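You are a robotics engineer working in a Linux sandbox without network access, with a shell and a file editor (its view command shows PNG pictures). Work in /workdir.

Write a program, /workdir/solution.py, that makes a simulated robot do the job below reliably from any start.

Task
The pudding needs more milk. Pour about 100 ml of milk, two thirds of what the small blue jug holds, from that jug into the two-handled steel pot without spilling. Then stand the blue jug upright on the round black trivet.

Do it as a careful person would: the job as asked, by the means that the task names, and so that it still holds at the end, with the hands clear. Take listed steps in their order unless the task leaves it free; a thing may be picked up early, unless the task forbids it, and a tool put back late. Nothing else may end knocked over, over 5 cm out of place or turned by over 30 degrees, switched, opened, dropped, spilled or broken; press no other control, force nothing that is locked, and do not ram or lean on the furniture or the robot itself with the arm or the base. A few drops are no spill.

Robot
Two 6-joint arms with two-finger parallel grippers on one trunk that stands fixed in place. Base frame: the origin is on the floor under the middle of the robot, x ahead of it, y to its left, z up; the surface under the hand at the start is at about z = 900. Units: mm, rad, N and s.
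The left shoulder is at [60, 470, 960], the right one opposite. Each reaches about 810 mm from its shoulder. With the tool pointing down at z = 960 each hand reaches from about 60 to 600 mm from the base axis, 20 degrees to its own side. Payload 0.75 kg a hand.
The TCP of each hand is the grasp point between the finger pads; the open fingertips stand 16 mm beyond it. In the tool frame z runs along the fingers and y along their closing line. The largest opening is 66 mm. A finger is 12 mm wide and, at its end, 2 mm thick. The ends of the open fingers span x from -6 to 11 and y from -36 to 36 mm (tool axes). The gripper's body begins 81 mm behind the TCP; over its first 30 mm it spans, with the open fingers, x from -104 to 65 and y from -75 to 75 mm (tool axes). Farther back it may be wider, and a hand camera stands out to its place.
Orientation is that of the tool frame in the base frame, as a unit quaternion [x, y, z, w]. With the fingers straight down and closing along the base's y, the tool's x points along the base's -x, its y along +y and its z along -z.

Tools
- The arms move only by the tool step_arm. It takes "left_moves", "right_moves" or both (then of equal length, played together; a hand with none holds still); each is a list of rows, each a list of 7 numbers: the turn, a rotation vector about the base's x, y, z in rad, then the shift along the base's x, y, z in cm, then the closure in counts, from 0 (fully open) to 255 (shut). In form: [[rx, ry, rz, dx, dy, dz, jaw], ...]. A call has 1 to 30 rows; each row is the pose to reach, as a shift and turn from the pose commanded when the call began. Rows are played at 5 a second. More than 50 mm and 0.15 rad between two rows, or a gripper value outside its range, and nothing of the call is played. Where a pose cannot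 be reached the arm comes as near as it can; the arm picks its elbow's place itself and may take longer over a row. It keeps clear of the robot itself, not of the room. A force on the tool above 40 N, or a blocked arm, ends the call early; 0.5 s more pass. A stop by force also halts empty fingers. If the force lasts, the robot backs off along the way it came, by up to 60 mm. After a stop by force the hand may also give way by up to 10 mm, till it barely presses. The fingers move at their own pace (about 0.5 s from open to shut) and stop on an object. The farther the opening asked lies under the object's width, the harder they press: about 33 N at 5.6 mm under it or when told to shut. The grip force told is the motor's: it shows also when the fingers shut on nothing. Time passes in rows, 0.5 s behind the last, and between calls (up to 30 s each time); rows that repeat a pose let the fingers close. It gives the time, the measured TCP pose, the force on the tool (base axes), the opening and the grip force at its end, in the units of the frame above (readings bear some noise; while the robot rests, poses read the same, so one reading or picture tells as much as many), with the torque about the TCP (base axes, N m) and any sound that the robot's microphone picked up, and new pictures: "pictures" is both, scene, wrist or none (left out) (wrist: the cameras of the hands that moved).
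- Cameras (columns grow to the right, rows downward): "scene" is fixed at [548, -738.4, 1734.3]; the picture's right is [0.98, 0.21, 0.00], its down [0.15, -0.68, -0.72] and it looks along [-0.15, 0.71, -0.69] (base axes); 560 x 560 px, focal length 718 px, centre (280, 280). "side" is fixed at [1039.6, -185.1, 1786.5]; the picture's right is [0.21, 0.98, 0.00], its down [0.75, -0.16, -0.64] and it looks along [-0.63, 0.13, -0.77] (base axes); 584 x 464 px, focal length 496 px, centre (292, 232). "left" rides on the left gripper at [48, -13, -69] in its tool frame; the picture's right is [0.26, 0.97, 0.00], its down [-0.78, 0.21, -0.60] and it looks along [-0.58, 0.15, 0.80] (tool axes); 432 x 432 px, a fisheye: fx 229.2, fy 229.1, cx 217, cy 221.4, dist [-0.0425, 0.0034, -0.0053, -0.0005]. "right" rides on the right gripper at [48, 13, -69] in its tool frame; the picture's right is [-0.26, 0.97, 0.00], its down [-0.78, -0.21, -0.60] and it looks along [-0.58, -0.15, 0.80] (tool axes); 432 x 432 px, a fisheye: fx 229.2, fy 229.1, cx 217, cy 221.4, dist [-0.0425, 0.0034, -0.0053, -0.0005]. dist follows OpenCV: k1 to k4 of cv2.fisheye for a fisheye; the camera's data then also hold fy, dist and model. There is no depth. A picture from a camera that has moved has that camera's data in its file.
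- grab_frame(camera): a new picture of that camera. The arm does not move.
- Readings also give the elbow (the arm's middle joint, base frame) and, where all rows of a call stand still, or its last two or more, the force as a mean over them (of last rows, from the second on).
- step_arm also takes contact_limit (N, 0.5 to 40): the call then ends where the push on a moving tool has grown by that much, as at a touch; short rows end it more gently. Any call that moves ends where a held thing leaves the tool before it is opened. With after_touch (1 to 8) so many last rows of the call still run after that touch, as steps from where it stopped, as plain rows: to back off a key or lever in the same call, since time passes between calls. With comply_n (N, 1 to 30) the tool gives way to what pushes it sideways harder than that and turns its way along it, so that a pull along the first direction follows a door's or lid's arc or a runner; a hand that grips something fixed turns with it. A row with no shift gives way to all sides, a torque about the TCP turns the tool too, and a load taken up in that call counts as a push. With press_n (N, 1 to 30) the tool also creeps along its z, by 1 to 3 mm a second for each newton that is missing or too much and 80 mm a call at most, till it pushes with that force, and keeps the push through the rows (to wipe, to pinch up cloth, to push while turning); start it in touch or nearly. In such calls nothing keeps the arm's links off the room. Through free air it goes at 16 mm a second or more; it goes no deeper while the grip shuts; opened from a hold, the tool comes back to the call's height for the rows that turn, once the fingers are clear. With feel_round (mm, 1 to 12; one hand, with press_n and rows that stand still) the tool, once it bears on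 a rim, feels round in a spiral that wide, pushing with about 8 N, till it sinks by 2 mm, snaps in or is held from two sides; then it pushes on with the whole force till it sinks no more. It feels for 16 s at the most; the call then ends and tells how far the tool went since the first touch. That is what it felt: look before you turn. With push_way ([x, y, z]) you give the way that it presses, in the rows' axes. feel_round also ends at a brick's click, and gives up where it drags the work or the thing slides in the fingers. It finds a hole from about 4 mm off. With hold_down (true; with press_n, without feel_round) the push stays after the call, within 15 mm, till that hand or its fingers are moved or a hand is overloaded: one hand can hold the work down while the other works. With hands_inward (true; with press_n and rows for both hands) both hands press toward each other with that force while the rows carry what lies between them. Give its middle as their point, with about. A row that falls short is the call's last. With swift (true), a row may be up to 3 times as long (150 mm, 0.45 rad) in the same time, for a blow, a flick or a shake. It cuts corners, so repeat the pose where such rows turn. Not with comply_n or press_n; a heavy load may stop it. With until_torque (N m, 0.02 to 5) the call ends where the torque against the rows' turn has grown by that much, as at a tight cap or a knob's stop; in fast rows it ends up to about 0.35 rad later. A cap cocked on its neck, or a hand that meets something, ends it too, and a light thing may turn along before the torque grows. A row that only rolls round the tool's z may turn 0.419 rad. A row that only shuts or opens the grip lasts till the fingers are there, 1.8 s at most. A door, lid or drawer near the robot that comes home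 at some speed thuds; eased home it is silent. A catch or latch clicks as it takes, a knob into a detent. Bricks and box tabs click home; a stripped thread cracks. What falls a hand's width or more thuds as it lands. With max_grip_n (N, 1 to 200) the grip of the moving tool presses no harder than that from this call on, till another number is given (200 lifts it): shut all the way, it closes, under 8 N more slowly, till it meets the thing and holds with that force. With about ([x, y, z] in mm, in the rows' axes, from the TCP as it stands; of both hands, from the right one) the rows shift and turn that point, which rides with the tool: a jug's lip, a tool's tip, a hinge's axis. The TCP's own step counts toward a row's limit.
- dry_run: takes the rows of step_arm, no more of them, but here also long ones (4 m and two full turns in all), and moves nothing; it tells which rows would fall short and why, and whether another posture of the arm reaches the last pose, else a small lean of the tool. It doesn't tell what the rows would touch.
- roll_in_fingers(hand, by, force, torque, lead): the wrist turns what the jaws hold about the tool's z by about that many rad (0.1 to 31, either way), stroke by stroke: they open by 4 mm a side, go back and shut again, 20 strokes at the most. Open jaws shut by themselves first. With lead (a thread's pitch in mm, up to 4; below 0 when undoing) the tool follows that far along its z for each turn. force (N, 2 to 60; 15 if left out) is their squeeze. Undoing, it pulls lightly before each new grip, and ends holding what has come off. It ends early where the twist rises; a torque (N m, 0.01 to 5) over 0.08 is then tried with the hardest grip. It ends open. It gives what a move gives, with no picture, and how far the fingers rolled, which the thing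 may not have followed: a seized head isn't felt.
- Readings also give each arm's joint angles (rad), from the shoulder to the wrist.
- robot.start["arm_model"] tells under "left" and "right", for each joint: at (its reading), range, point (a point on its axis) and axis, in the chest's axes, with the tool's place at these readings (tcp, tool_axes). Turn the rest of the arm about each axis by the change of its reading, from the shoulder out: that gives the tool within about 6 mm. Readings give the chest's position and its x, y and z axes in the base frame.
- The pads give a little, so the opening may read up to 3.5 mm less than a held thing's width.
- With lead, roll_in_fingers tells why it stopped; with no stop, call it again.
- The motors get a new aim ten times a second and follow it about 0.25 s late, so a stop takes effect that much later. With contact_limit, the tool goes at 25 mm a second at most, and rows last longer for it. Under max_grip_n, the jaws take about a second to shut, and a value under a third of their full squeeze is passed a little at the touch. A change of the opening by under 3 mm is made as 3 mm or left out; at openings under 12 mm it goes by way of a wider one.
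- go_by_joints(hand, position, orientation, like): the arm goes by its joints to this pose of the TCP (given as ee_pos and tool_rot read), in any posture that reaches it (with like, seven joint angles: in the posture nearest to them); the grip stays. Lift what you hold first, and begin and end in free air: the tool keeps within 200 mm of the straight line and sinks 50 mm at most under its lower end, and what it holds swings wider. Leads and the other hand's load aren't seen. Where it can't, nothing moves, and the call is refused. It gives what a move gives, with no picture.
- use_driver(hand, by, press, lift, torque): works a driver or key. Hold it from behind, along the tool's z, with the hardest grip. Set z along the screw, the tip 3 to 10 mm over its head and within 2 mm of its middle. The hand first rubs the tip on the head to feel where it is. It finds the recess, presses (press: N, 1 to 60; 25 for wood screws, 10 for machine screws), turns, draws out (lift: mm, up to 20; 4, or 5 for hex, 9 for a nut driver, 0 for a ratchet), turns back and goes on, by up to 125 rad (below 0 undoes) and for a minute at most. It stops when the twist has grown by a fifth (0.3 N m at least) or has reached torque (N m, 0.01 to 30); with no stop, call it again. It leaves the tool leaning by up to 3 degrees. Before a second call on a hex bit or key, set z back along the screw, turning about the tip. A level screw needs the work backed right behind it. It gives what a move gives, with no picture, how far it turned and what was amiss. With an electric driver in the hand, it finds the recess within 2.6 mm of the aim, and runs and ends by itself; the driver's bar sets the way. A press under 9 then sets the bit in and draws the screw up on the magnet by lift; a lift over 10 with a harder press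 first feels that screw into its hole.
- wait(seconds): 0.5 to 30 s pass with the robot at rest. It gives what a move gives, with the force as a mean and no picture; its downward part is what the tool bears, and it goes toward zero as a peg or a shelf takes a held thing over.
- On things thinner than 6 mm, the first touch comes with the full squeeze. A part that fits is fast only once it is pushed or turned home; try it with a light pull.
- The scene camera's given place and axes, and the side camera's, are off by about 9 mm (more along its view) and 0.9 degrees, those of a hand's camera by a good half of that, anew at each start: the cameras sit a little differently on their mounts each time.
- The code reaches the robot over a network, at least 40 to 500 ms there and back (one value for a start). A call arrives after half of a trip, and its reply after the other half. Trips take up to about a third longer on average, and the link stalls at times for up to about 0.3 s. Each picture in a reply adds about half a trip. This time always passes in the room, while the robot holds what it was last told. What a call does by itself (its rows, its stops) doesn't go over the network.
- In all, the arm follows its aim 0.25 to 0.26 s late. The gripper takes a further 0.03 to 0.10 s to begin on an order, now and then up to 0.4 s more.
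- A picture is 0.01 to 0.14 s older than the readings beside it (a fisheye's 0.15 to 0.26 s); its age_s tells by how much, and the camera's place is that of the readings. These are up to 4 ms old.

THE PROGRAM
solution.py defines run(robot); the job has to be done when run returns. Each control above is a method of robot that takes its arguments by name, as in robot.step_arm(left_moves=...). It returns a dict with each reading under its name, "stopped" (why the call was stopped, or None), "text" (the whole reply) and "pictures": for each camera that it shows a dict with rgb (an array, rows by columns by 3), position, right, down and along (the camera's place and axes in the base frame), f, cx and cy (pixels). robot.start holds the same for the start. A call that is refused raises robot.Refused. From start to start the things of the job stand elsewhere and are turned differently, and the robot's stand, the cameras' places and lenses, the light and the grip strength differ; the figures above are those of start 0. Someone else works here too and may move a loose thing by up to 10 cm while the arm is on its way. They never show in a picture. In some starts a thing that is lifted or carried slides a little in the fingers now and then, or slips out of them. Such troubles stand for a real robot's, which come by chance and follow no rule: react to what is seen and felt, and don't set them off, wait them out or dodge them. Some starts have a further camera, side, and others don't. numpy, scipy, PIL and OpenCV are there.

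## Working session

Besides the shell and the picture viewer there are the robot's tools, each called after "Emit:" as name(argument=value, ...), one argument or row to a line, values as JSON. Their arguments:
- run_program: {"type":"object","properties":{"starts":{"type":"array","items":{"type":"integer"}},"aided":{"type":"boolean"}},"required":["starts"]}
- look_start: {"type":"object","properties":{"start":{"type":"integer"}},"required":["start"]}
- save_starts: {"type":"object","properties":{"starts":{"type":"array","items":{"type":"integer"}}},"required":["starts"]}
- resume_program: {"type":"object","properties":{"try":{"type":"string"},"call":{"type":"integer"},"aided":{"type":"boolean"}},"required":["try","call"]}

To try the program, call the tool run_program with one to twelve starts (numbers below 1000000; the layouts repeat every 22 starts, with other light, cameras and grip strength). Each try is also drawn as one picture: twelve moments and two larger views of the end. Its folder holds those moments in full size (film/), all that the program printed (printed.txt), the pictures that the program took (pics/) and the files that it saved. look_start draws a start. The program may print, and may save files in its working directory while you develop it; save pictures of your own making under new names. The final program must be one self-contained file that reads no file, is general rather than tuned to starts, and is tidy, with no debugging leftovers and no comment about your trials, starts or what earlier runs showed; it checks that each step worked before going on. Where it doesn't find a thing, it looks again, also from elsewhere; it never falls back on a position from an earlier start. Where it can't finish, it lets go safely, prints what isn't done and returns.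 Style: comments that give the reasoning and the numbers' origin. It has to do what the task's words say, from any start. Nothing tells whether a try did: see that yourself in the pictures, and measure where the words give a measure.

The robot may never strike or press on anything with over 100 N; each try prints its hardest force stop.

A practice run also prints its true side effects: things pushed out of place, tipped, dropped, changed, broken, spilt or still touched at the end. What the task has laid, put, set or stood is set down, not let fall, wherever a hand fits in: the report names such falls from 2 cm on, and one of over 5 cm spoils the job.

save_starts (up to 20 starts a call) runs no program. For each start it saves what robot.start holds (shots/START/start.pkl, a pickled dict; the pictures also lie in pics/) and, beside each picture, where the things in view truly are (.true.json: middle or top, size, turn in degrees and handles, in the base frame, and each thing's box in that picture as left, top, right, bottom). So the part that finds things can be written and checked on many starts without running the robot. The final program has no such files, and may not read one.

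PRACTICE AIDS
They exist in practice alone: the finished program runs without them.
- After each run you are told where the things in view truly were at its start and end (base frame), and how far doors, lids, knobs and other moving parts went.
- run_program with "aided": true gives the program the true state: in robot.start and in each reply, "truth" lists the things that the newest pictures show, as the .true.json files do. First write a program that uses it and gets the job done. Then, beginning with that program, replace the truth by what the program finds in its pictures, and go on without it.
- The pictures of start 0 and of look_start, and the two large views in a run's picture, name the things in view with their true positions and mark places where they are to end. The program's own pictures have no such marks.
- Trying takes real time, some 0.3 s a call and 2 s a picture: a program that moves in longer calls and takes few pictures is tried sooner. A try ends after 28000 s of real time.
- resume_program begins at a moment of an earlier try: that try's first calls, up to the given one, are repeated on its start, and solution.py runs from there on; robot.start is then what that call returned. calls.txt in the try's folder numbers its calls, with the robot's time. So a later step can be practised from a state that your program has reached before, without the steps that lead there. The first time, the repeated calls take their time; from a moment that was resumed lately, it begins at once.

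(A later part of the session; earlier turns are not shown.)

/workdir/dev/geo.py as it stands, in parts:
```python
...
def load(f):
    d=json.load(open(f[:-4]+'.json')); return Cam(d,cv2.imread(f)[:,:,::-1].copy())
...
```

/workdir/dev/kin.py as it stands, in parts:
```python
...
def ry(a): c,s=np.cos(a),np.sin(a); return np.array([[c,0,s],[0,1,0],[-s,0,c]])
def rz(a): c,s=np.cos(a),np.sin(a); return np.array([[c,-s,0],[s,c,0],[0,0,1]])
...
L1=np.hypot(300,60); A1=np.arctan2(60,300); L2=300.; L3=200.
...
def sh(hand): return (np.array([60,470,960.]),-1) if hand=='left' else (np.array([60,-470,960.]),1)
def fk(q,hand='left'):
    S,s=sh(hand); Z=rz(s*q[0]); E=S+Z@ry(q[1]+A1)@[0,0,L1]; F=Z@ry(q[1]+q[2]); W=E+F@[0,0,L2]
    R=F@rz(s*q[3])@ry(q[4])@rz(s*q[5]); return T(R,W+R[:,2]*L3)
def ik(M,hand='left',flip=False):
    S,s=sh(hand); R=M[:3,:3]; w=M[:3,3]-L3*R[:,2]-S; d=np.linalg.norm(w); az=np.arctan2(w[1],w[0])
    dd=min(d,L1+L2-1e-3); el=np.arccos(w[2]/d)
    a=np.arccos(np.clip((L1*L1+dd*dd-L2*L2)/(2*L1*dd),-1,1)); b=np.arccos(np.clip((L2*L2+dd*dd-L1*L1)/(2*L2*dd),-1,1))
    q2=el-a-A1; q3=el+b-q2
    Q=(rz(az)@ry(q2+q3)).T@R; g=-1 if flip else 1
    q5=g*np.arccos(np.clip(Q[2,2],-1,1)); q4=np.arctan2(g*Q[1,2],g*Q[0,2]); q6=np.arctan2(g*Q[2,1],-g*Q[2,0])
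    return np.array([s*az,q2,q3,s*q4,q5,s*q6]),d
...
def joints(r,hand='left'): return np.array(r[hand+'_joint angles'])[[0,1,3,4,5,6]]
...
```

View /workdir/start0/pics/000_scene.png

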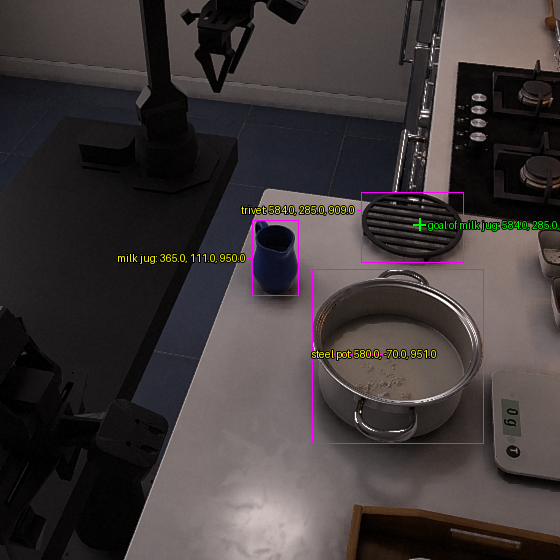

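```bash
cd /workdir; cat dev/summ.py; python3 dev/summ.py; cat shots/0/pics/000_scene.true.json | head -c 3000
```

```text
import pickle, json, glob, numpy as np, cv2
for i in range(40):
    s=pickle.load(open(f'shots/{i}/start.pkl','rb'))
    th={}
    for f in glob.glob(f'shots/{i}/pics/*.true.json'):
        for t in json.load(open(f))['things']:
            if 'centre' in t: th[t['name']]=t
    j=th.get('milk jug');p=th.get('steel pot');t=th.get('trivet')
    print(i,list(s['pictures']),'jug',j['centre'],j['size'],j['yaw'],j.get('handles'),'pot',p['centre'],p['size'],p['yaw'],'triv',t and t['centre'],t and t['size'], [k for k in th if k not in('milk jug','steel pot','trivet')])
    print('     L',s['left_ee_pos'],'R',s['right_ee_pos'],'chest',s['chest position'], 'scene',s['pictures']['scene']['position'], s['pictures']['scene']['f'], s['pictures']['scene']['rgb'].shape, 'side',s['pictures']['side']['position'] if 'side' in s['pictures'] else None)
0 ['scene', 'right', 'left', 'side'] jug [365.0, 111.0, 950.0] [115.0, 75.0, 100.0] 125.0 [[334.0, 155.0, 964.0]] pot [580.0, -70.0, 951.0] [313.0, 231.0, 101.0] -90.0 triv [584.0, 285.0, 909.0] [180.0, 180.0, 18.0] ['ramekin']
     L [281.6, 215.3, 1208.5] R [300.3, -470.1, 1158.3] chest [0.1, -0.1, 960.1] scene [ 548.  -738.4 1734.3] 717.6 (560, 560, 3) side [1039.6 -185.1 1786.5]
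1 ['scene', 'right', 'left', 'side'] jug [326.0, 171.0, 950.0] [115.0, 75.0, 100.0] 116.0 [[303.0, 219.0, 964.0]] pot [530.0, -70.0, 951.0] [313.0, 231.0, 101.0] -90.0 triv [582.0, 215.0, 909.0] [180.0, 180.0, 18.0] ['ramekin', 'wooden tray']
     L [305.1, 180.3, 1207.1] R [300.2, -470.1, 1158.9] chest [0.1, -0.1, 960.0] scene [ 855.7 -693.  1585.3] 549.8 (560, 560, 3) side [ 493.7  989.  1747. ]
2 ['scene', 'right', 'left', 'side'] jug [345.0, -11.0, 950.0] [115.0, 75.0, 100.0] 92.0 [[343.0, 42.0, 964.0]] pot [530.0, -120.0, 951.0] [313.0, 231.0, 101.0] -90.0 triv [561.0, 206.0, 909.0] [180.0, 180.0, 18.0] ['ramekin', 'front right knob', 'oven temperature dial', 'back right knob', 'back left knob']
     L [300.0, 469.9, 1158.1] R [300.6, -469.9, 1158.5] chest [0.0, -0.0, 960.0] scene [ 432.7  793.6 1591.6] 668.1 (560, 560, 3) side [ 992.5 -315.4 1727.8]
3 ['scene', 'right', 'left', 'side'] jug [287.0, 252.0, 950.0] [115.0, 75.0, 100.0] 76.0 [[301.0, 303.0, 964.0]] pot [524.0, -60.0, 951.0] [313.0, 231.0, 101.0] 94.0 triv [550.0, 282.0, 909.0] [180.0, 180.0, 18.0] ['ramekin', 'wooden tray']
     L [300.3, 292.4, 1208.4] R [300.7, -469.9, 1158.5] chest [0.1, -0.2, 960.0] scene [ 919.6  -77.7 1859.4] 487.9 (560, 560, 3) side [-591.5  384.3 1871.8]
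4 ['scene', 'right', 'left', 'side'] jug [322.0, 145.0, 950.0] [115.0, 75.0, 100.0] -103.0 [[310.0, 93.0, 964.0]] pot [530.0, -70.0, 951.0] [313.0, 231.0, 101.0] -90.0 triv [560.0, 246.0, 909.0] [180.0, 180.0, 18.0] ['ramekin', 'wooden tray']
     L [300.2, 188.1, 1208.3] R [300.6, -470.4, 1158.8] chest [-0.0, -0.0, 960.0] scene [1007.2 -964.5 1737.7] 769.3 (560, 560, 3) side [-311.7  345.3 1569.8]
5 ['scene', 'right', 'left', 'side'] jug [436.0, 242.0, 950.0] [115.0, 75.0, 100.0] -88.0 [[438.0, 189.0, 964.0]] pot [517.0, -31.0, 951.0] [313.0, 231.0, 101.0] -81.0 triv [594.0, 324.0, 909.0] [180.0, 180.0, 18.0] ['ramekin', 'wooden tray']
     L [296.1, 296.7, 1208.8] R [300.3, -469.8, 1158.8] chest [-0.1, 0.0, 960.1] scene [ 380.4 1082.1 1754.1] 769.3 (560, 560, 3) side [ 767.1 -750.3 1630.3]
6 ['scene', 'right', 'left', 'side'] jug [294.0, 162.0, 950.0] [115.0, 75.0, 100.0] -118.0 [[269.0, 115.0, 964.0]] pot [530.0, -70.0, 951.0] [313.0, 231.0, 101.0] -90.0 triv [619.0, 235.0, 909.0] [180.0, 180.0, 18.0] ['ramekin', 'wooden tray']
     L [282.6, 214.5, 1208.1] R [300.4, -469.7, 1157.9] chest [-0.0, 0.0, 959.8] scene [ 745.2 -885.3 2034.5] 769.3 (560, 560, 3) side [ 976.7 -302.  1784.9]
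7 ['scene', 'right', 'left', 'side'] jug [445.0, 123.0, 950.0] [115.0, 75.0, 100.0] -103.0 [[433.0, 71.0, 964.0]] pot [580.0, -120.0, 951.0] [313.0, 231.0, 101.0] -90.0 triv None None ['ramekin']
     L [299.8, 469.9, 1157.6] R [300.7, -470.4, 1157.9] chest [0.2, 0.0, 960.0] scene [ 855.8 -410.2 1877.9] 592.4 (560, 560, 3) side [ 764.1  679.8 1704.2]
8 ['scene', 'right', 'left', 'side'] jug [295.0, -27.0, 950.0] [115.0, 75.0, 100.0] 177.0 [[242.0, -24.0, 964.0]] pot [530.0, -120.0, 951.0] [313.0, 231.0, 101.0] -90.0 triv [550.0, 195.0, 909.0] [180.0, 180.0, 18.0] ['ramekin', 'front right knob', 'oven temperature dial', 'back right knob', 'back left knob', 'wooden tray']
     L [300.3, 470.5, 1157.9] R [300.3, -469.8, 1158.5] chest [-0.1, 0.1, 960.1] scene [ 839.1  591.6 1626.1] 485.8 (560, 560, 3) side [-324.2 -820.9 1815.8]
9 ['scene', 'right', 'left', 'side'] jug [415.0, 203.0, 950.0] [115.0, 75.0, 100.0] -129.0 [[382.0, 162.0, 964.0]] pot [528.0, -51.0, 951.0] [313.0, 231.0, 101.0] -90.0 triv None None ['ramekin', 'wooden tray']
     L [273.4, 225.9, 1208.7] R [300.0, -470.2, 1158.5] chest [-0.1, -0.1, 960.0] scene [ 297.4 -798.8 1656.5] 769.3 (560, 560, 3) side [1017.2 -918.1 1856.6]
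10 ['scene', 'right', 'left', 'side'] jug [340.0, 128.0, 950.0] [115.0, 75.0, 100.0] -122.0 [[312.0, 82.0, 964.0]] pot [530.0, -20.0, 951.0] [313.0, 231.0, 101.0] -90.0 triv [578.0, 297.0, 909.0] [180.0, 180.0, 18.0] ['ramekin', 'wooden tray']
     L [289.8, 203.9, 1207.9] R [300.3, -470.0, 1158.5] chest [-0.0, 0.0, 960.0] scene [ 871.  -263.6 1893.2] 465.6 (560, 560, 3) side [ 165.5 -530.  1894.4]
11 ['scene', 'right', 'left', 'side'] jug [299.0, 29.0, 950.0] [115.0, 75.0, 100.0] -82.0 [[306.0, -24.0, 964.0]] pot [528.0, -118.0, 951.0] [313.0, 231.0, 101.0] 95.0 triv [544.0, 201.0, 909.0] [180.0, 180.0, 18.0] ['ramekin', 'oven temperature dial', 'front right knob', 'wooden tray', 'back right knob']
     L [300.5, 469.8, 1158.0] R [300.9, -470.1, 1158.4] chest [-0.0, 0.0, 960.1] scene [ 944.1 -242.6 1767.4] 452.5 (560, 560, 3) side [ 108.  -598.6 1776.9]
12 ['scene', 'right', 'left', 'side'] jug [377.0, 150.0, 950.0] [115.0, 75.0, 100.0] -86.0 [[381.0, 97.0, 964.0]] pot [532.0, -85.0, 951.0] [313.0, 231.0, 101.0] 89.0 triv [605.0, 209.0, 909.0] [180.0, 180.0, 18.0] ['ramekin', 'wooden tray']
     L [277.3, 221.0, 1208.1] R [300.7, -469.9, 1158.4] chest [0.1, 0.0, 960.0] scene [ 969.  -313.6 1785.4] 488.5 (560, 560, 3) side [ 100.4 -889.3 2041.7]
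13 ['scene', 'right', 'left', 'side'] jug [404.0, 173.0, 950.0] [115.0, 75.0, 100.0] -144.0 [[361.0, 142.0, 964.0]] pot [580.0, -70.0, 951.0] [313.0, 231.0, 101.0] -90.0 triv None None ['ramekin']
     L [274.9, 223.5, 1208.8] R [300.9, -470.3, 1158.4] chest [0.2, -0.1, 960.0] scene [ 976.6 -620.2 2116.2] 769.3 (560, 560, 3) side [ 423.4  666.  1571.3]
14 ['scene', 'right', 'left', 'side'] jug [345.0, 129.0, 950.0] [115.0, 75.0, 100.0] -84.0 [[350.0, 76.0, 964.0]] pot [530.0, -120.0, 951.0] [313.0, 231.0, 101.0] -90.0 triv [556.0, 227.0, 909.0] [180.0, 180.0, 18.0] ['ramekin', 'front right knob', 'oven temperature dial', 'back right knob', 'back left knob', 'wooden tray']
     L [300.3, 470.7, 1158.3] R [300.3, -469.9, 1158.4] chest [-0.0, -0.0, 960.0] scene [ 792.2 -681.8 1576.4] 545.9 (560, 560, 3) side [ 241.3 -556.9 1848.5]
15 ['scene', 'right', 'left', 'side'] jug [370.0, 233.0, 950.0] [115.0, 75.0, 100.0] -103.0 [[358.0, 181.0, 964.0]] pot [530.0, -20.0, 951.0] [313.0, 231.0, 101.0] -90.0 triv [598.0, 275.0, 909.0] [180.0, 180.0, 18.0] ['ramekin', 'wooden tray']
     L [272.4, 227.5, 1208.3] R [300.7, -469.9, 1158.1] chest [0.1, 0.0, 959.8] scene [ 412.3 -725.3 1765.8] 769.3 (560, 560, 3) side [1018.3 -306.  1764.9]
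16 ['scene', 'right', 'left', 'side'] jug [306.0, 164.0, 950.0] [115.0, 75.0, 100.0] -72.0 [[322.0, 113.0, 964.0]] pot [522.0, -106.0, 951.0] [313.0, 231.0, 101.0] -89.0 triv [512.0, 241.0, 909.0] [180.0, 180.0, 18.0] ['ramekin', 'wooden tray']
     L [280.8, 216.5, 1208.1] R [300.3, -470.2, 1158.8] chest [-0.0, -0.0, 960.1] scene [   3.5 -645.2 1730.6] 605.6 (560, 560, 3) side [ 838.  -374.4 1820. ]
17 ['scene', 'right', 'left', 'side'] jug [353.0, 198.0, 950.0] [115.0, 75.0, 100.0] 34.0 [[397.0, 228.0, 964.0]] pot [530.0, -70.0, 951.0] [313.0, 231.0, 101.0] -90.0 triv [591.0, 221.0, 909.0] [180.0, 180.0, 18.0] ['ramekin', 'wooden tray']
     L [285.2, 210.3, 1208.5] R [300.6, -470.3, 1158.1] chest [0.0, -0.0, 960.1] scene [ 811.1 -687.3 1643.5] 561.5 (560, 560, 3) side [ 987.6   51.4 1787.3]
18 ['scene', 'right', 'left', 'side'] jug [370.0, 75.0, 950.0] [115.0, 75.0, 100.0] -128.0 [[337.0, 33.0, 964.0]] pot [580.0, -20.0, 951.0] [313.0, 231.0, 101.0] -90.0 triv None None ['ramekin']
     L [270.6, 228.9, 1208.6] R [300.4, -469.8, 1158.4] chest [-0.0, -0.1, 960.2] scene [ 515.2 -765.1 1729.3] 714.5 (560, 560, 3) side [ 323.3  851.  2026.7]
19 ['scene', 'right', 'left', 'side'] jug [289.0, 269.0, 950.0] [115.0, 75.0, 100.0] 85.0 [[294.0, 322.0, 964.0]] pot [530.0, -70.0, 951.0] [313.0, 231.0, 101.0] -90.0 triv [537.0, 268.0, 909.0] [180.0, 180.0, 18.0] ['ramekin', 'wooden tray']
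     L [262.8, 238.0, 1208.8] R [300.4, -470.4, 1158.9] chest [-0.0, 0.1, 960.0] scene [-269.4  369.4 1644.2] 561.6 (560, 560, 3) side [ 489.2  567.3 1775.9]
20 ['scene', 'right', 'left', 'side'] jug [366.0, 143.0, 950.0] [115.0, 75.0, 100.0] 130.0 [[332.0, 184.0, 964.0]] pot [530.0, -120.0, 951.0] [313.0, 231.0, 101.0] -90.0 triv None None ['ramekin', 'front right knob', 'oven temperature dial', 'back right knob', 'back left knob', 'wooden tray']
     L [300.5, 470.0, 1158.2] R [300.5, -469.8, 1158.3] chest [0.1, 0.0, 960.1] scene [ 820.1 -478.2 1798.6] 614.9 (560, 560, 3) side [ 443.7  633.6 1798.9]
21 ['scene', 'right', 'left', 'side'] jug [342.0, 76.0, 950.0] [115.0, 75.0, 100.0] -74.0 [[356.0, 24.0, 964.0]] pot [530.0, -70.0, 951.0] [313.0, 231.0, 101.0] -90.0 triv None None ['ramekin', 'wooden tray']
     L [251.5, 144.8, 1207.9] R [300.6, -469.9, 1158.2] chest [0.1, -0.1, 959.9] scene [1000.5 -930.4 1814.3] 769.3 (560, 560, 3) side [ 200.4  691.1 1592.5]
22 ['scene', 'right', 'left', 'side'] jug [365.0, 111.0, 950.0] [115.0, 75.0, 100.0] 125.0 [[334.0, 155.0, 964.0]] pot [580.0, -70.0, 951.0] [313.0, 231.0, 101.0] -90.0 triv [584.0, 285.0, 909.0] [180.0, 180.0, 18.0] ['ramekin']
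     L [286.4, 209.1, 1208.3] R [300.3, -470.2, 1158.5] chest [-0.0, -0.0, 960.1] scene [ 923.3 -853.  1977.2] 769.3 (560, 560, 3) side [1042.7 -197.2 1781. ]
23 ['scene', 'right', 'left', 'side'] jug [326.0, 171.0, 950.0] [115.0, 75.0, 100.0] 116.0 [[303.0, 219.0, 964.0]] pot [530.0, -70.0, 951.0] [313.0, 231.0, 101.0] -90.0 triv [582.0, 215.0, 909.0] [180.0, 180.0, 18.0] ['ramekin', 'wooden tray']
     L [278.7, 219.4, 1208.2] R [300.3, -470.0, 1158.5] chest [-0.1, -0.1, 960.0] scene [ 261.8 -600.6 1860.3] 699.9 (560, 560, 3) side [ 931.1 -475.7 1718. ]
24 ['scene', 'right', 'left', 'side'] jug [345.0, -11.0, 950.0] [115.0, 75.0, 100.0] 92.0 [[343.0, 42.0, 964.0]] pot [530.0, -120.0, 951.0] [313.0, 231.0, 101.0] -90.0 triv [561.0, 206.0, 909.0] [180.0, 180.0, 18.0] ['ramekin', 'front right knob', 'oven temperature dial', 'back right knob', 'back left knob']
     L [300.0, 469.9, 1158.2] R [300.6, -469.9, 1158.6] chest [0.1, 0.1, 959.8] scene [ 587.8  685.9 1704.4] 673.1 (560, 560, 3) side [ 884.7 -161.8 1875.1]
25 ['scene', 'right', 'left', 'side'] jug [287.0, 252.0, 950.0] [115.0, 75.0, 100.0] 76.0 [[301.0, 303.0, 964.0]] pot [524.0, -60.0, 951.0] [313.0, 231.0, 101.0] 94.0 triv [550.0, 282.0, 909.0] [180.0, 180.0, 18.0] ['ramekin', 'wooden tray']
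     L [292.4, 299.2, 1208.5] R [300.5, -469.7, 1158.7] chest [-0.0, -0.1, 959.9] scene [  794.6 -1014.6  1840.2] 769.3 (560, 560, 3) side [ 151.4 -592.5 1857.3]
26 ['scene', 'right', 'left', 'side'] jug [322.0, 145.0, 950.0] [115.0, 75.0, 100.0] -103.0 [[310.0, 93.0, 964.0]] pot [530.0, -70.0, 951.0] [313.0, 231.0, 101.0] -90.0 triv [560.0, 246.0, 909.0] [180.0, 180.0, 18.0] ['ramekin', 'wooden tray']
     L [296.0, 194.7, 1208.4] R [300.4, -470.5, 1158.5] chest [0.1, 0.1, 960.2] scene [  45.5 -650.2 1754. ] 646.8 (560, 560, 3) side [ 434.9  585.2 1753.1]
27 ['scene', 'right', 'left', 'side'] jug [436.0, 242.0, 950.0] [115.0, 75.0, 100.0] -88.0 [[438.0, 189.0, 964.0]] pot [517.0, -31.0, 951.0] [313.0, 231.0, 101.0] -81.0 triv [594.0, 324.0, 909.0] [180.0, 180.0, 18.0] ['ramekin', 'wooden tray']
     L [310.4, 281.4, 1208.9] R [300.3, -469.8, 1158.6] chest [0.0, -0.1, 959.9] scene [1014.6  -26.1 1860.8] 492.7 (560, 560, 3) side [ 443.1 -574.8 1894.2]
28 ['scene', 'right', 'left', 'side'] jug [294.0, 162.0, 950.0] [115.0, 75.0, 100.0] -118.0 [[269.0, 115.0, 964.0]] pot [530.0, -70.0, 951.0] [313.0, 231.0, 101.0] -90.0 triv [619.0, 235.0, 909.0] [180.0, 180.0, 18.0] ['ramekin', 'wooden tray']
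     L [296.7, 194.6, 1207.4] R [300.4, -470.1, 1157.8] chest [-0.0, -0.0, 960.1] scene [ 512.7 -662.3 1824.4] 684.3 (560, 560, 3) side [ 958.6   58.6 1823.9]
29 ['scene', 'right', 'left', 'side'] jug [445.0, 123.0, 950.0] [115.0, 75.0, 100.0] -103.0 [[433.0, 71.0, 964.0]] pot [580.0, -120.0, 951.0] [313.0, 231.0, 101.0] -90.0 triv None None ['ramekin']
     L [251.4, 145.4, 1207.6] R [300.7, -470.4, 1158.1] chest [0.1, -0.1, 960.0] scene [ 1047.4 -1111.   2279.4] 769.3 (560, 560, 3) side [ 849.6 -771.3 1564.9]
30 ['scene', 'right', 'left', 'side'] jug [295.0, -27.0, 950.0] [115.0, 75.0, 100.0] 177.0 [[242.0, -24.0, 964.0]] pot [530.0, -120.0, 951.0] [313.0, 231.0, 101.0] -90.0 triv [550.0, 195.0, 909.0] [180.0, 180.0, 18.0] ['ramekin', 'wooden tray']
     L [252.6, 143.6, 1206.7] R [300.3, -470.3, 1158.4] chest [0.1, 0.0, 960.1] scene [ 994.5 -282.1 1714.8] 496.9 (560, 560, 3) side [ 827.2 -951.5 1892.3]
31 ['scene', 'right', 'left', 'side'] jug [415.0, 203.0, 950.0] [115.0, 75.0, 100.0] -129.0 [[382.0, 162.0, 964.0]] pot [528.0, -51.0, 951.0] [313.0, 231.0, 101.0] -90.0 triv [619.0, 268.0, 909.0] [180.0, 180.0, 18.0] ['ramekin', 'wooden tray']
     L [308.7, 283.5, 1208.7] R [300.0, -470.0, 1158.6] chest [0.1, -0.2, 959.9] scene [ 356.6 -609.7 1860.1] 769.3 (560, 560, 3) side [ 966.5   70.2 1859. ]
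32 ['scene', 'right', 'left', 'side'] jug [340.0, 128.0, 950.0] [115.0, 75.0, 100.0] -122.0 [[312.0, 82.0, 964.0]] pot [530.0, -20.0, 951.0] [313.0, 231.0, 101.0] -90.0 triv [578.0, 297.0, 909.0] [180.0, 180.0, 18.0] ['ramekin', 'wooden tray']
     L [290.7, 202.7, 1207.8] R [300.4, -470.1, 1158.5] chest [-0.1, 0.2, 960.0] scene [ 619.8 -684.6 1763.2] 695.5 (560, 560, 3) side [ 104.5  715.4 1587.1]
33 ['scene', 'right', 'left', 'side'] jug [299.0, 29.0, 950.0] [115.0, 75.0, 100.0] -82.0 [[306.0, -24.0, 964.0]] pot [528.0, -118.0, 951.0] [313.0, 231.0, 101.0] 95.0 triv [544.0, 201.0, 909.0] [180.0, 180.0, 18.0] ['ramekin', 'oven temperature dial', 'front right knob', 'wooden tray', 'back right knob']
     L [300.1, 469.8, 1158.2] R [300.8, -470.1, 1158.5] chest [0.2, -0.1, 959.9] scene [-165.9  408.  1764.4] 658.2 (560, 560, 3) side [ 799.3 -796.  2004.9]
34 ['scene', 'right', 'left', 'side'] jug [377.0, 150.0, 950.0] [115.0, 75.0, 100.0] -86.0 [[381.0, 97.0, 964.0]] pot [532.0, -85.0, 951.0] [313.0, 231.0, 101.0] 89.0 triv [605.0, 209.0, 909.0] [180.0, 180.0, 18.0] ['ramekin', 'wooden tray']
     L [280.0, 217.8, 1208.1] R [300.6, -469.9, 1158.5] chest [-0.1, 0.1, 960.0] scene [ 285.8 -633.9 1836.5] 742.5 (560, 560, 3) side [9.4100e+02 1.5000e+00 1.8353e+03]
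35 ['scene', 'right', 'left', 'side'] jug [404.0, 173.0, 950.0] [115.0, 75.0, 100.0] -144.0 [[361.0, 142.0, 964.0]] pot [580.0, -70.0, 951.0] [313.0, 231.0, 101.0] -90.0 triv None None ['ramekin']
     L [282.1, 214.7, 1209.2] R [300.8, -470.4, 1158.4] chest [-0.1, 0.2, 960.0] scene [ 353.9 -650.7 1822.5] 753.5 (560, 560, 3) side [ 521.4  448.8 1820.7]
36 ['scene', 'right', 'left', 'side'] jug [345.0, 129.0, 950.0] [115.0, 75.0, 100.0] -84.0 [[350.0, 76.0, 964.0]] pot [530.0, -120.0, 951.0] [313.0, 231.0, 101.0] -90.0 triv [556.0, 227.0, 909.0] [180.0, 180.0, 18.0] ['ramekin', 'front right knob', 'oven temperature dial', 'back right knob', 'back left knob', 'wooden tray']
     L [300.4, 470.7, 1158.4] R [300.4, -469.8, 1158.4] chest [0.0, 0.0, 959.9] scene [ 967.1   98.9 1820.8] 450.8 (560, 560, 3) side [-119.2  350.  1821.6]
37 ['scene', 'right', 'left', 'side'] jug [370.0, 233.0, 950.0] [115.0, 75.0, 100.0] -103.0 [[358.0, 181.0, 964.0]] pot [530.0, -20.0, 951.0] [313.0, 231.0, 101.0] -90.0 triv [598.0, 275.0, 909.0] [180.0, 180.0, 18.0] ['ramekin', 'wooden tray']
     L [266.1, 234.8, 1208.0] R [300.4, -469.8, 1158.2] chest [-0.1, 0.1, 960.0] scene [ 627.2 -626.3 1819.3] 662.5 (560, 560, 3) side [ 408.   580.6 1786. ]
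38 ['scene', 'right', 'left', 'side'] jug [306.0, 164.0, 950.0] [115.0, 75.0, 100.0] -72.0 [[322.0, 113.0, 964.0]] pot [522.0, -106.0, 951.0] [313.0, 231.0, 101.0] -89.0 triv [512.0, 241.0, 909.0] [180.0, 180.0, 18.0] ['ramekin', 'wooden tray']
     L [272.5, 227.1, 1208.5] R [300.3, -470.4, 1158.8] chest [0.1, -0.0, 960.0] scene [ 872.6 -643.1 1584.8] 553.5 (560, 560, 3) side [ 372.6  559.1 1760.8]
39 ['scene', 'right', 'left', 'side'] jug [353.0, 198.0, 950.0] [115.0, 75.0, 100.0] 34.0 [[397.0, 228.0, 964.0]] pot [530.0, -70.0, 951.0] [313.0, 231.0, 101.0] -90.0 triv [591.0, 221.0, 909.0] [180.0, 180.0, 18.0] ['ramekin', 'wooden tray']
     L [269.1, 230.1, 1208.9] R [300.5, -470.2, 1158.0] chest [0.0, -0.1, 960.1] scene [ 363.1 -688.3 1795.7] 769.3 (560, 560, 3) side [ 960.3 -701.4 2052.9]
{"time_s": 0.0, "things": [{"name": "milk jug", "centre": [365.0, 111.0, 950.0], "size": [115.0, 75.0, 100.0], "yaw": 125.0, "tilt": 0, "foot_top_z": [900.0, 1000.0], "handles": [[334.0, 155.0, 964.0]], "box": [252, 220, 298, 295]}, {"name": "steel pot", "centre": [580.0, -70.0, 951.0], "size": [313.0, 231.0, 101.0], "yaw": -90.0, "tilt": 0, "foot_top_z": [900.0, 1001.0], "box": [312, 269, 483, 443]}, {"name": "trivet", "top": [584.0, 285.0, 918.0], "size": [122.0, 122.0], "yaw": 0.0}, {"name": "ramekin", "centre": [647.0, -525.0, 932.0], "size": [90.0, 88.0, 46.0], "yaw": -53.0, "tilt": 0, "foot_top_z": [909.0, 955.0]}, {"name": "ramekin", "centre": [647.0, -395.0, 932.0], "size": [90.0, 88.0, 46.0], "yaw": -90.0, "tilt": 0, "foot_top_z": [909.0, 955.0]}, {"name": "trivet", "centre": [584.0, 285.0, 909.0], "size": [180.0, 180.0, 18.0], "yaw": 0.0, "tilt": 0, "foot_top_z": [900.0, 918.0], "box": [361, 192, 463, 262]}]}
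```

```bash
cd /workdir; python3 - <<'E'
import pickle,sys,glob,numpy as np
sys.path.insert(0,'dev')
from kin import *
np.set_printoptions(suppress=True,precision=3,linewidth=170)
s=pickle.load(open('shots/0/start.pkl','rb'))
print({k:(v if k not in('pictures','arm_model','text') else '..') for k,v in s.items()})
print({k:v for k,v in s['pictures']['left'].items() if k!='rgb'})
# fit sag + friction model
X=[];
for f in sorted(glob.glob('runs/00*/log.pkl')):
    L=pickle.load(open(f,'rb'))
    for r in L:
        if 'cmd' in r and 'qb' in r and not r['stopped'] and 'reach' not in r['text']:
            h=r['hand']; q=joints(r,h); qc=ik(r['cmd'],h)[0]
            if abs(q-qc).max()<0.12: X.append((h,q,qc-q,q-r['qb']))
print(len(X))
def feats(q,h):
    S,s=sh(h); M=fk(q,h); z=M[:3,2]; Z=rz(s*q[0]); F=Z@ry(q[1]+q[2]); E=S+Z@ry(q[1]+A1)@[0,0,L1]; W=E+F@[0,0,L2]
    ax=[None,Z[:,1],Z[:,1],s*F[:,2],(F@rz(s*q[3]))[:,1],s*z]; o=[None,S,E,W,W,W]
    g=np.array([0,0,-1.])
    out=[[1.]]
    for j in range(1,6):
        t=lambda v:np.cross(v,g)@ax[j]
        f=[1.,t(z),t(M[:3,0])]
        if j<=2: f.append(t(W-E)/300)
        if j==1: f.append(t(E-S)/300)
        out.append(f)
    return out
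for j in range(6):
    A=[];b=[]
    for h,q,e,d in X:
        if abs(d[j])>0.01: A.append(feats(q,h)[j]+[np.sign(d[j])]); b.append(e[j])
    A=np.array(A);b=np.array(b); c=np.linalg.lstsq(A,b,rcond=None)[0]; print(j,len(b),c*1000,'res',np.std(b-A@c)*1000)
E
```

```text
{'stopped': None, 'text': '..', 'time_s': 0.0, 'left_ee_pos': [281.6, 215.3, 1208.5], 'left_tool_rot': [0.001, 1.0, 0.003, -0.004], 'left_contact_force': [-0.1, 0.9, -1.0], 'left_wrist_torque': [-0.02, -0.02, -0.01], 'left_gripper_width': 66.0, 'left_finger_force': 0.1, 'left_joint angles': [0.855, 0.073, 0.0, 0.96, 0.002, 2.115, 0.853], 'left_elbow': [113.8, 409.0, 1254.8], 'right_ee_pos': [300.3, -470.1, 1158.3], 'right_tool_rot': [0.002, 1.0, 0.001, -0.003], 'right_contact_force': [-0.3, -0.7, -0.4], 'right_wrist_torque': [0.02, -0.02, 0.04], 'right_gripper_width': 66.0, 'right_finger_force': 0.1, 'right_joint angles': [-0.002, -0.337, 0.0, 1.585, 0.002, 1.901, 0.002], 'right_elbow': [17.0, -470.0, 1263.0], 'chest position': [0.1, -0.1, 960.1], 'chest axes': [[1.0, 0.0, 0.0], [0.0, 1.0, 0.0], [0.0, 0.0, 1.0]], 'pictures': '..', 'arm_model': '..'}
{'position': array([ 233.9,  203.1, 1278.5]), 'right': array([-0.254,  0.967,  0.007]), 'down': array([0.78 , 0.2  , 0.593]), 'along': array([ 0.572,  0.155, -0.805]), 'f': 229.2, 'cx': 217.0, 'cy': 221.4, 'fy': 229.1, 'dist': array([-0.043,  0.003, -0.005, -0.001]), 'model': 'fisheye', 'age_s': 0.168}
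165
0 72 [4.861 0.723] res 8.162153354097752
1 81 [ 228.644   32.056  -12.532 -252.406  -20.779   12.184] res 15.627682716456876
2 91 [-195.108  -66.96    27.242  231.071  -11.061] res 26.514693866222256
3 61 [  1.779  -1.446 -11.22    1.961] res 12.267987356821624
4 96 [-20.334 -16.725 -26.611   2.846] res 16.231447031533996
5 83 [-2.459  0.    80.954  4.073] res 23.366634285327304
```

```bash
cd /workdir; cat > dev/fitsag.py <<'E'
import pickle,sys,glob,numpy as np
sys.path.insert(0,'/workdir/dev')
from kin import *
np.set_printoptions(suppress=True,precision=1,linewidth=170)
X=[];
for f in sorted(glob.glob('/workdir/runs/00[56]*/log.pkl')):
    L=pickle.load(open(f,'rb')); bad={'left':False,'right':False}
    for r in L:
        if 'cmd' in r and 'qb' in r:
            h=r['hand']
            if r['stopped'] or 'reach' in r['text']: bad[h]=True
            if bad[h]: continue
            q=joints(r,h); qc=ik(r['cmd'],h)[0]
            if abs(q-qc).max()<0.12: X.append((h,q,qc-q,q-r['qb'],f))
print(len(X))
for h,q,e,d,f in X[:200]:
    if abs(d).max()>0.01: print(f[14:25],h[0],np.round(q,2).tolist(),e*1000,np.sign(d*(abs(d)>0.004)))
E
python3 dev/fitsag.py | head -120
```

```text
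139
006_start11 l [1.06, 0.18, 1.17, 0.0, 1.4, 0.0] [  1.9   2.8 -22.9  -2.    7.7  -3. ] [ 1.  1. -1.  0. -1.  0.]
006_start11 l [1.06, 0.11, 1.56, 0.0, 1.1, -0.0] [  1.9 -31.3   0.4  -3.   -2.5   3. ] [ 0. -1.  1.  0. -1. -1.]
006_start11 l [0.48, -0.15, 1.63, 0.0, 1.68, 0.17] [ -3.6 -27.5   7.3  -0.    5.8   7.4] [-1. -1.  1.  0.  1.  1.]
006_start11 l [0.58, -0.06, 1.7, 0.0, 1.55, -0.62] [-0.9  3.8  5.9 -6.2 -4.5 -4.6] [ 1.  1.  1.  0. -1. -1.]
006_start11 r [0.68, 0.02, 1.81, 0.01, 1.36, -0.82] [ 4.4 12.  -1.8 -7.8 -8.7 -4.6] [ 1.  1.  1.  1. -1. -1.]
006_start11 l [0.82, 0.4, 0.74, 0.02, 1.72, -0.08] [ 3.   0.2 -7.4  0.5 -3.3  9.1] [ 1.  1. -1.  1.  1.  1.]
006_start11 l [0.97, 0.61, 0.58, 0.0, 1.96, -0.23] [  4.6   1.6 -20.6   0.   15.6   1.6] [ 1.  1. -1. -1.  1. -1.]
006_start11 r [0.76, 0.22, 1.33, 0.82, 1.18, -1.03] [ -2.3   7.7 -17.9  -0.1  -1.8 -10.1] [ 1.  1. -1.  1. -1. -1.]
006_start11 l [0.97, 0.62, 0.56, 0.01, 1.98, -1.02] [ 1.6 -7.4 -1.6 -9.  -0.4 -3.4] [ 0.  1. -1.  1.  1. -1.]
006_start11 l [0.97, 0.64, 0.52, 0.01, 2.01, -1.79] [  1.6 -32.4  42.4 -10.  -31.4  -4.4] [ 0.  1. -1.  0.  1. -1.]
006_start11 l [0.97, 0.65, 0.5, 0.0, 2.02, -2.62] [  1.6 -40.4  58.4  -2.  -43.4  -7.4] [ 0.  1. -1. -1.  1. -1.]
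006_start11 l [0.98, 0.64, 0.54, -0.01, 1.99, 1.34] [ -4.4 -26.4  16.4  10.  -15.4   6.6] [ 1. -1.  1. -1. -1.  1.]
006_start14 l [0.85, -0.02, 1.41, -0.0, 1.35, 0.0] [-1.3  3.3 -9.7  2.  -4.  -5. ] [ 1.  1. -1.  0. -1.  1.]
006_start14 l [0.85, -0.08, 1.79, 0.0, 1.06, 0.0] [ -2.3 -22.   -8.5  -0.    6.1  -3. ] [ 0. -1.  1.  0. -1.  0.]
006_start14 l [0.48, -0.16, 1.65, -0.0, 1.68, 0.18] [ -4.6 -22.5 -13.7   3.    8.8   2.4] [-1. -1. -1.  0.  1.  1.]
006_start14 l [0.57, -0.06, 1.7, 0.0, 1.54, -0.62] [ 6.1  4.8 -0.1 -6.2 -1.5  0.4] [ 1.  1.  1.  0. -1. -1.]
006_start14 r [0.67, 0.02, 1.81, 0.01, 1.36, -0.82] [ 7.4  8.  -5.8 -7.8  0.3  4.4] [ 1.  1.  1.  1. -1. -1.]
006_start14 l [0.82, 0.39, 0.76, 0.02, 1.7, -0.08] [ -1.    7.2 -28.4   3.5  17.7   4.1] [ 1.  1. -1.  1.  1.  1.]
006_start14 l [0.97, 0.61, 0.56, 0.0, 1.97, -0.22] [ 4.6 -4.4 -6.6 -5.   6.6 -3.4] [ 1.  1. -1. -1.  1. -1.]
006_start14 r [0.75, 0.22, 1.32, 0.82, 1.18, -1.03] [ 3.7 -1.3 -9.9 -2.1  0.2 -3.1] [ 1.  1. -1.  1. -1. -1.]
006_start14 l [0.97, 0.62, 0.56, 0.01, 1.98, -1.02] [ 2.6 -9.4  2.4 -9.  -5.4 -3.4] [ 0.  1. -1.  0.  1. -1.]
006_start14 l [0.97, 0.63, 0.53, 0.01, 2.0, -1.79] [  2.6 -23.4  30.4 -14.  -24.4  -4.4] [ 0.  1. -1.  1.  1. -1.]
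006_start14 l [0.97, 0.65, 0.51, 0.01, 2.01, -2.62] [  2.6 -37.4  49.4  -7.  -38.4  -7.4] [ 0.  1. -1. -1.  1. -1.]
006_start14 l [0.98, 0.64, 0.52, -0.01, 2.0, 1.34] [ -4.4 -30.4  32.4  14.  -22.4  -0.4] [ 1. -1.  1. -1. -1.  1.]
006_start18 l [0.86, 0.24, 1.08, 0.01, 1.43, -0.0] [  5.5   5.6  -9.8 -12.    0.8   3. ] [ 1.  1.  1.  1. -1. -1.]
006_start18 l [0.86, 0.15, 1.51, 0.01, 1.12, -0.01] [  5.5 -26.6  -0.9 -14.   -5.9  10. ] [ 0. -1.  1.  0. -1. -1.]
006_start18 l [0.48, -0.17, 1.64, 0.01, 1.68, 0.17] [  3.4 -11.5  -0.7 -10.    2.8  12.4] [-1. -1.  1.  0.  1.  1.]
006_start18 l [0.56, -0.06, 1.7, 0.01, 1.56, -0.63] [ 13.1   4.8   6.9 -16.2 -18.5   5.4] [ 1.  1.  1.  0. -1. -1.]
006_start18 r [0.67, 0.02, 1.81, 0.01, 1.36, -0.83] [ 9.4 10.  -3.8 -9.8  0.3  6.4] [ 1.  1.  1.  1. -1. -1.]
006_start18 l [0.78, -0.09, 1.71, 0.02, 0.87, -2.42] [  4.6 -32.   20.9   1.8 -43.1  -4.6] [ 1. -1.  1.  1. -1. -1.]
006_start18 l [0.78, -0.07, 1.68, 0.1, 0.84, -2.44] [ -1.   -0.9   6.2   6.5 -42.8  -7. ] [ 1.  1. -1.  1. -1. -1.]
006_start18 l [0.81, -0.09, 1.71, -0.07, 0.91, -2.42] [  5.9 -34.1  21.8  -6.7 -29.4   1. ] [ 1. -1.  1. -1.  1.  1.]
006_start18 l [0.76, -0.09, 1.7, 0.0, 0.81, -2.44] [ -3.8  -3.1  10.3   6.5 -48.3  -4. ] [-1.  1. -1.  1. -1. -1.]
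006_start18 l [0.74, -0.11, 1.74, -0.02, 0.87, -2.34] [  0.  -30.8  22.9  -5.1 -38.1   8.5] [-1. -1.  1. -1.  1.  1.]
006_start18 l [0.83, -0.09, 1.73, -0.03, 0.81, -2.34] [  4.   -2.5   8.8   1.2 -49.    1.4] [ 1.  1. -1. -1. -1.  1.]
006_start18 l [0.79, -0.13, 1.73, 0.06, 0.89, -2.34] [ -5.5 -28.4  18.7  10.1 -33.5  -7.2] [-1. -1.  0.  1.  1.  0.]
006_start18 l [0.73, -0.12, 1.72, -0.07, 0.89, -2.36] [ -3.7  -1.1   6.   -3.7 -34.9   2.9] [-1.  1. -1. -1.  1. -1.]
006_start18 l [0.79, -0.12, 1.74, 0.01, 0.88, -2.37] [ -1.3 -26.   30.7  12.7 -50.  -10. ] [ 1.  0.  1.  1. -1. -1.]
006_start18 l [0.74, -0.09, 1.74, 0.06, 0.81, -2.37] [ -4.7  -1.   11.9  10.2 -43.8  -2.1] [-1.  1.  0.  1. -1.  0.]
006_start18 l [0.74, -0.13, 1.75, 0.08, 0.94, -2.43] [  0.5 -29.8  21.5   8.1 -34.8  -5.2] [ 0. -1.  1.  1.  1. -1.]
006_start18 l [0.75, -0.14, 1.74, 0.06, 0.94, -2.47] [  3.5 -30.3  10.4  -1.2 -43.   -0.2] [ 1. -1. -1. -1.  0. -1.]
006_start18 l [0.75, -0.1, 1.75, 0.11, 0.8, -2.43] [ -1.6  -2.   15.5   2.5 -38.    1.8] [ 0.  1.  1.  1. -1.  1.]
006_start2/ l [1.05, 0.44, 1.1, 0.0, 1.24, -0.0] [  0.2 -37.5  -8.3  -2.    1.3   3. ] [ 0. -1.  1.  0. -1. -1.]
006_start2/ l [0.48, -0.16, 1.63, -0.0, 1.68, 0.18] [ -4.6 -18.5   0.3   2.    3.8   2.4] [-1. -1.  1.  0.  1.  1.]
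006_start2/ l [0.57, -0.06, 1.7, -0.0, 1.55, -0.62] [ 3.1  6.8 -0.1 -4.2 -4.5 -3.6] [ 1.  1.  1.  0. -1. -1.]
006_start2/ r [0.68, 0.02, 1.81, 0.01, 1.36, -0.82] [ 4.4 10.  -1.8 -5.8 -3.7 -2.6] [ 1.  1.  1.  1. -1. -1.]
006_start2/ l [0.82, 0.39, 0.76, 0.02, 1.7, -0.08] [  3.   10.2 -29.4   0.5  18.7   5.1] [ 1.  1. -1.  1.  1.  1.]
006_start2/ l [0.97, 0.61, 0.57, 0.0, 1.96, -0.23] [  2.6   2.6 -16.6  -3.   10.6  -1.4] [ 1.  1. -1. -1.  1. -1.]
006_start2/ l [0.92, 0.59, 0.49, 0.06, 2.01, -0.96] [ 55.6  20.6  63.4 -58.  -38.4 -68.4] [-1. -1. -1.  1.  1. -1.]
006_start21 l [0.93, 0.15, 1.23, 0.02, 1.4, -0.01] [  6.4 -25.5   4.  -17.  -10.9   9. ] [-1. -1.  1.  1. -1. -1.]
006_start21 l [0.93, 0.04, 1.64, 0.02, 1.1, -0.02] [  6.4 -20.1   0.2 -21.  -11.5  16. ] [ 0. -1.  1.  0. -1. -1.]
006_start21 l [0.47, -0.17, 1.64, 0.01, 1.69, 0.16] [ 10.4 -11.5  -6.7 -14.   -6.2  17.4] [-1. -1.  1. -1.  1.  1.]
006_start21 l [0.56, -0.06, 1.69, 0.01, 1.57, -0.64] [ 18.1   6.8  10.9 -18.2 -23.5  14.4] [ 1.  1.  1.  0. -1. -1.]
006_start21 r [0.68, 0.03, 1.8, 0.01, 1.36, -0.82] [ 4.4  3.   1.2 -5.8 -3.7 -0.6] [ 1.  1.  1.  1. -1. -1.]
006_start21 l [0.78, -0.09, 1.7, 0.01, 0.89, -2.42] [  4.6 -32.   27.9   5.8 -57.1  -4.6] [ 1. -1.  1.  0. -1. -1.]
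006_start21 l [0.78, -0.07, 1.67, 0.09, 0.85, -2.43] [  3.   -1.9  15.2  16.5 -52.8 -12. ] [ 0.  1. -1.  1. -1. -1.]
006_start21 l [0.82, -0.1, 1.71, -0.08, 0.92, -2.42] [ -0.1 -30.1  23.8   7.3 -41.4  -3. ] [ 1. -1.  1. -1.  1.  1.]
006_start21 l [0.76, -0.09, 1.69, -0.0, 0.81, -2.44] [ -1.8   0.9  13.3  10.5 -54.3  -7. ] [-1.  1. -1.  1. -1. -1.]
006_start21 l [0.74, -0.11, 1.74, -0.03, 0.87, -2.34] [ -1.  -29.8  22.9   3.9 -39.1   5.5] [-1. -1.  1. -1.  1.  1.]
006_start21 l [0.83, -0.1, 1.72, -0.03, 0.82, -2.33] [  2.    1.5  10.8   6.2 -52.   -1.6] [ 1.  1. -1.  0. -1.  1.]
006_start21 l [0.78, -0.13, 1.72, 0.06, 0.9, -2.34] [ -2.5 -30.4  21.7  12.1 -47.5  -7.2] [-1. -1.  0.  1.  1. -1.]
006_start21 l [0.73, -0.12, 1.71, -0.07, 0.9, -2.35] [ -1.7  -1.1  11.    2.3 -44.9  -3.1] [-1.  1. -1. -1.  0. -1.]
006_start21 l [0.79, -0.12, 1.75, 0.01, 0.88, -2.37] [  3.7 -28.   23.7   5.7 -50.   -3. ] [ 1.  0.  1.  1. -1. -1.]
006_start21 l [0.74, -0.09, 1.74, 0.06, 0.83, -2.36] [ -0.7  -0.   14.9  12.2 -59.8  -4.1] [-1.  1. -1.  1. -1.  1.]
006_start21 l [0.74, -0.13, 1.75, 0.08, 0.94, -2.42] [  2.5 -29.8  25.5  11.1 -37.8 -10.2] [ 0. -1.  1.  1.  1. -1.]
006_start21 l [0.75, -0.14, 1.73, 0.05, 0.95, -2.46] [  2.5 -32.3  17.4  10.8 -53.   -8.2] [ 1. -1. -1. -1.  1. -1.]
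006_start21 l [0.75, -0.11, 1.74, 0.1, 0.81, -2.42] [ -3.6   1.   26.5  14.5 -51.  -12.2] [ 0.  1.  1.  1. -1.  1.]
006_start8/ l [1.09, 0.58, 0.54, 0.0, 1.64, -0.0] [ 6.1 -8.7  1.2 -2.  -2.9  3. ] [ 1.  1. -1.  0. -1.  0.]
006_start8/ l [1.1, 0.38, 1.19, 0.0, 1.21, -0.0] [  0.1 -37.2   2.1   0.   -2.3   2. ] [ 1. -1.  1.  0. -1.  0.]
006_start8/ l [0.49, -0.15, 1.62, 0.0, 1.68, 0.18] [ -8.6 -27.5  13.3  -0.    3.8  -3.6] [-1. -1.  1.  0.  1.  1.]
006_start8/ l [0.57, -0.06, 1.71, 0.0, 1.54, -0.62] [ 8.1  8.8 -5.1 -8.2  0.5  0.4] [ 1.  1.  1.  0. -1. -1.]
006_start8/ r [0.68, 0.02, 1.8, 0.01, 1.36, -0.82] [ 4.4  8.   1.2 -9.8 -3.7  4.4] [ 1.  1.  1.  1. -1. -1.]
006_start8/ l [0.81, 0.4, 0.74, 0.03, 1.71, -0.08] [ 8.  -1.8 -9.4 -3.5  4.7  7.1] [ 1.  1. -1.  1.  1.  1.]
006_start8/ l [0.97, 0.6, 0.59, 0.01, 1.95, -0.23] [  4.6   8.6 -32.6  -7.   22.6  -1.4] [ 1.  1. -1. -1.  1. -1.]
006_start8/ r [0.75, 0.22, 1.34, 0.83, 1.17, -1.05] [  6.7   7.7 -28.9  -9.1   3.2  12.9] [ 1.  1. -1.  1. -1. -1.]
006_start8/ l [0.97, 0.62, 0.55, 0.01, 1.98, -1.02] [  4.6 -11.4   4.4 -12.   -7.4  -5.4] [ 0.  1. -1.  1.  1. -1.]
006_start8/ l [0.97, 0.63, 0.54, 0.01, 1.99, -1.79] [  4.6 -19.4  18.4 -12.  -17.4  -6.4] [ 0.  1. -1.  0.  1. -1.]
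006_start8/ l [0.97, 0.65, 0.5, 0.0, 2.02, -2.62] [  2.6 -42.4  60.4  -3.  -45.4  -7.4] [ 0.  1. -1. -1.  1. -1.]
006_start8/ l [0.98, 0.64, 0.54, -0.01, 1.99, 1.34] [ -5.4 -26.4  18.4  12.  -14.4  -2.4] [ 1. -1.  1. -1. -1.  1.]
006_start8/ r [0.75, 0.23, 1.33, 0.83, 1.17, -1.05] [  4.7  -6.3 -19.9  -9.1  10.2  10.9] [ 0.  1.  0.  0. -1.  0.]
```

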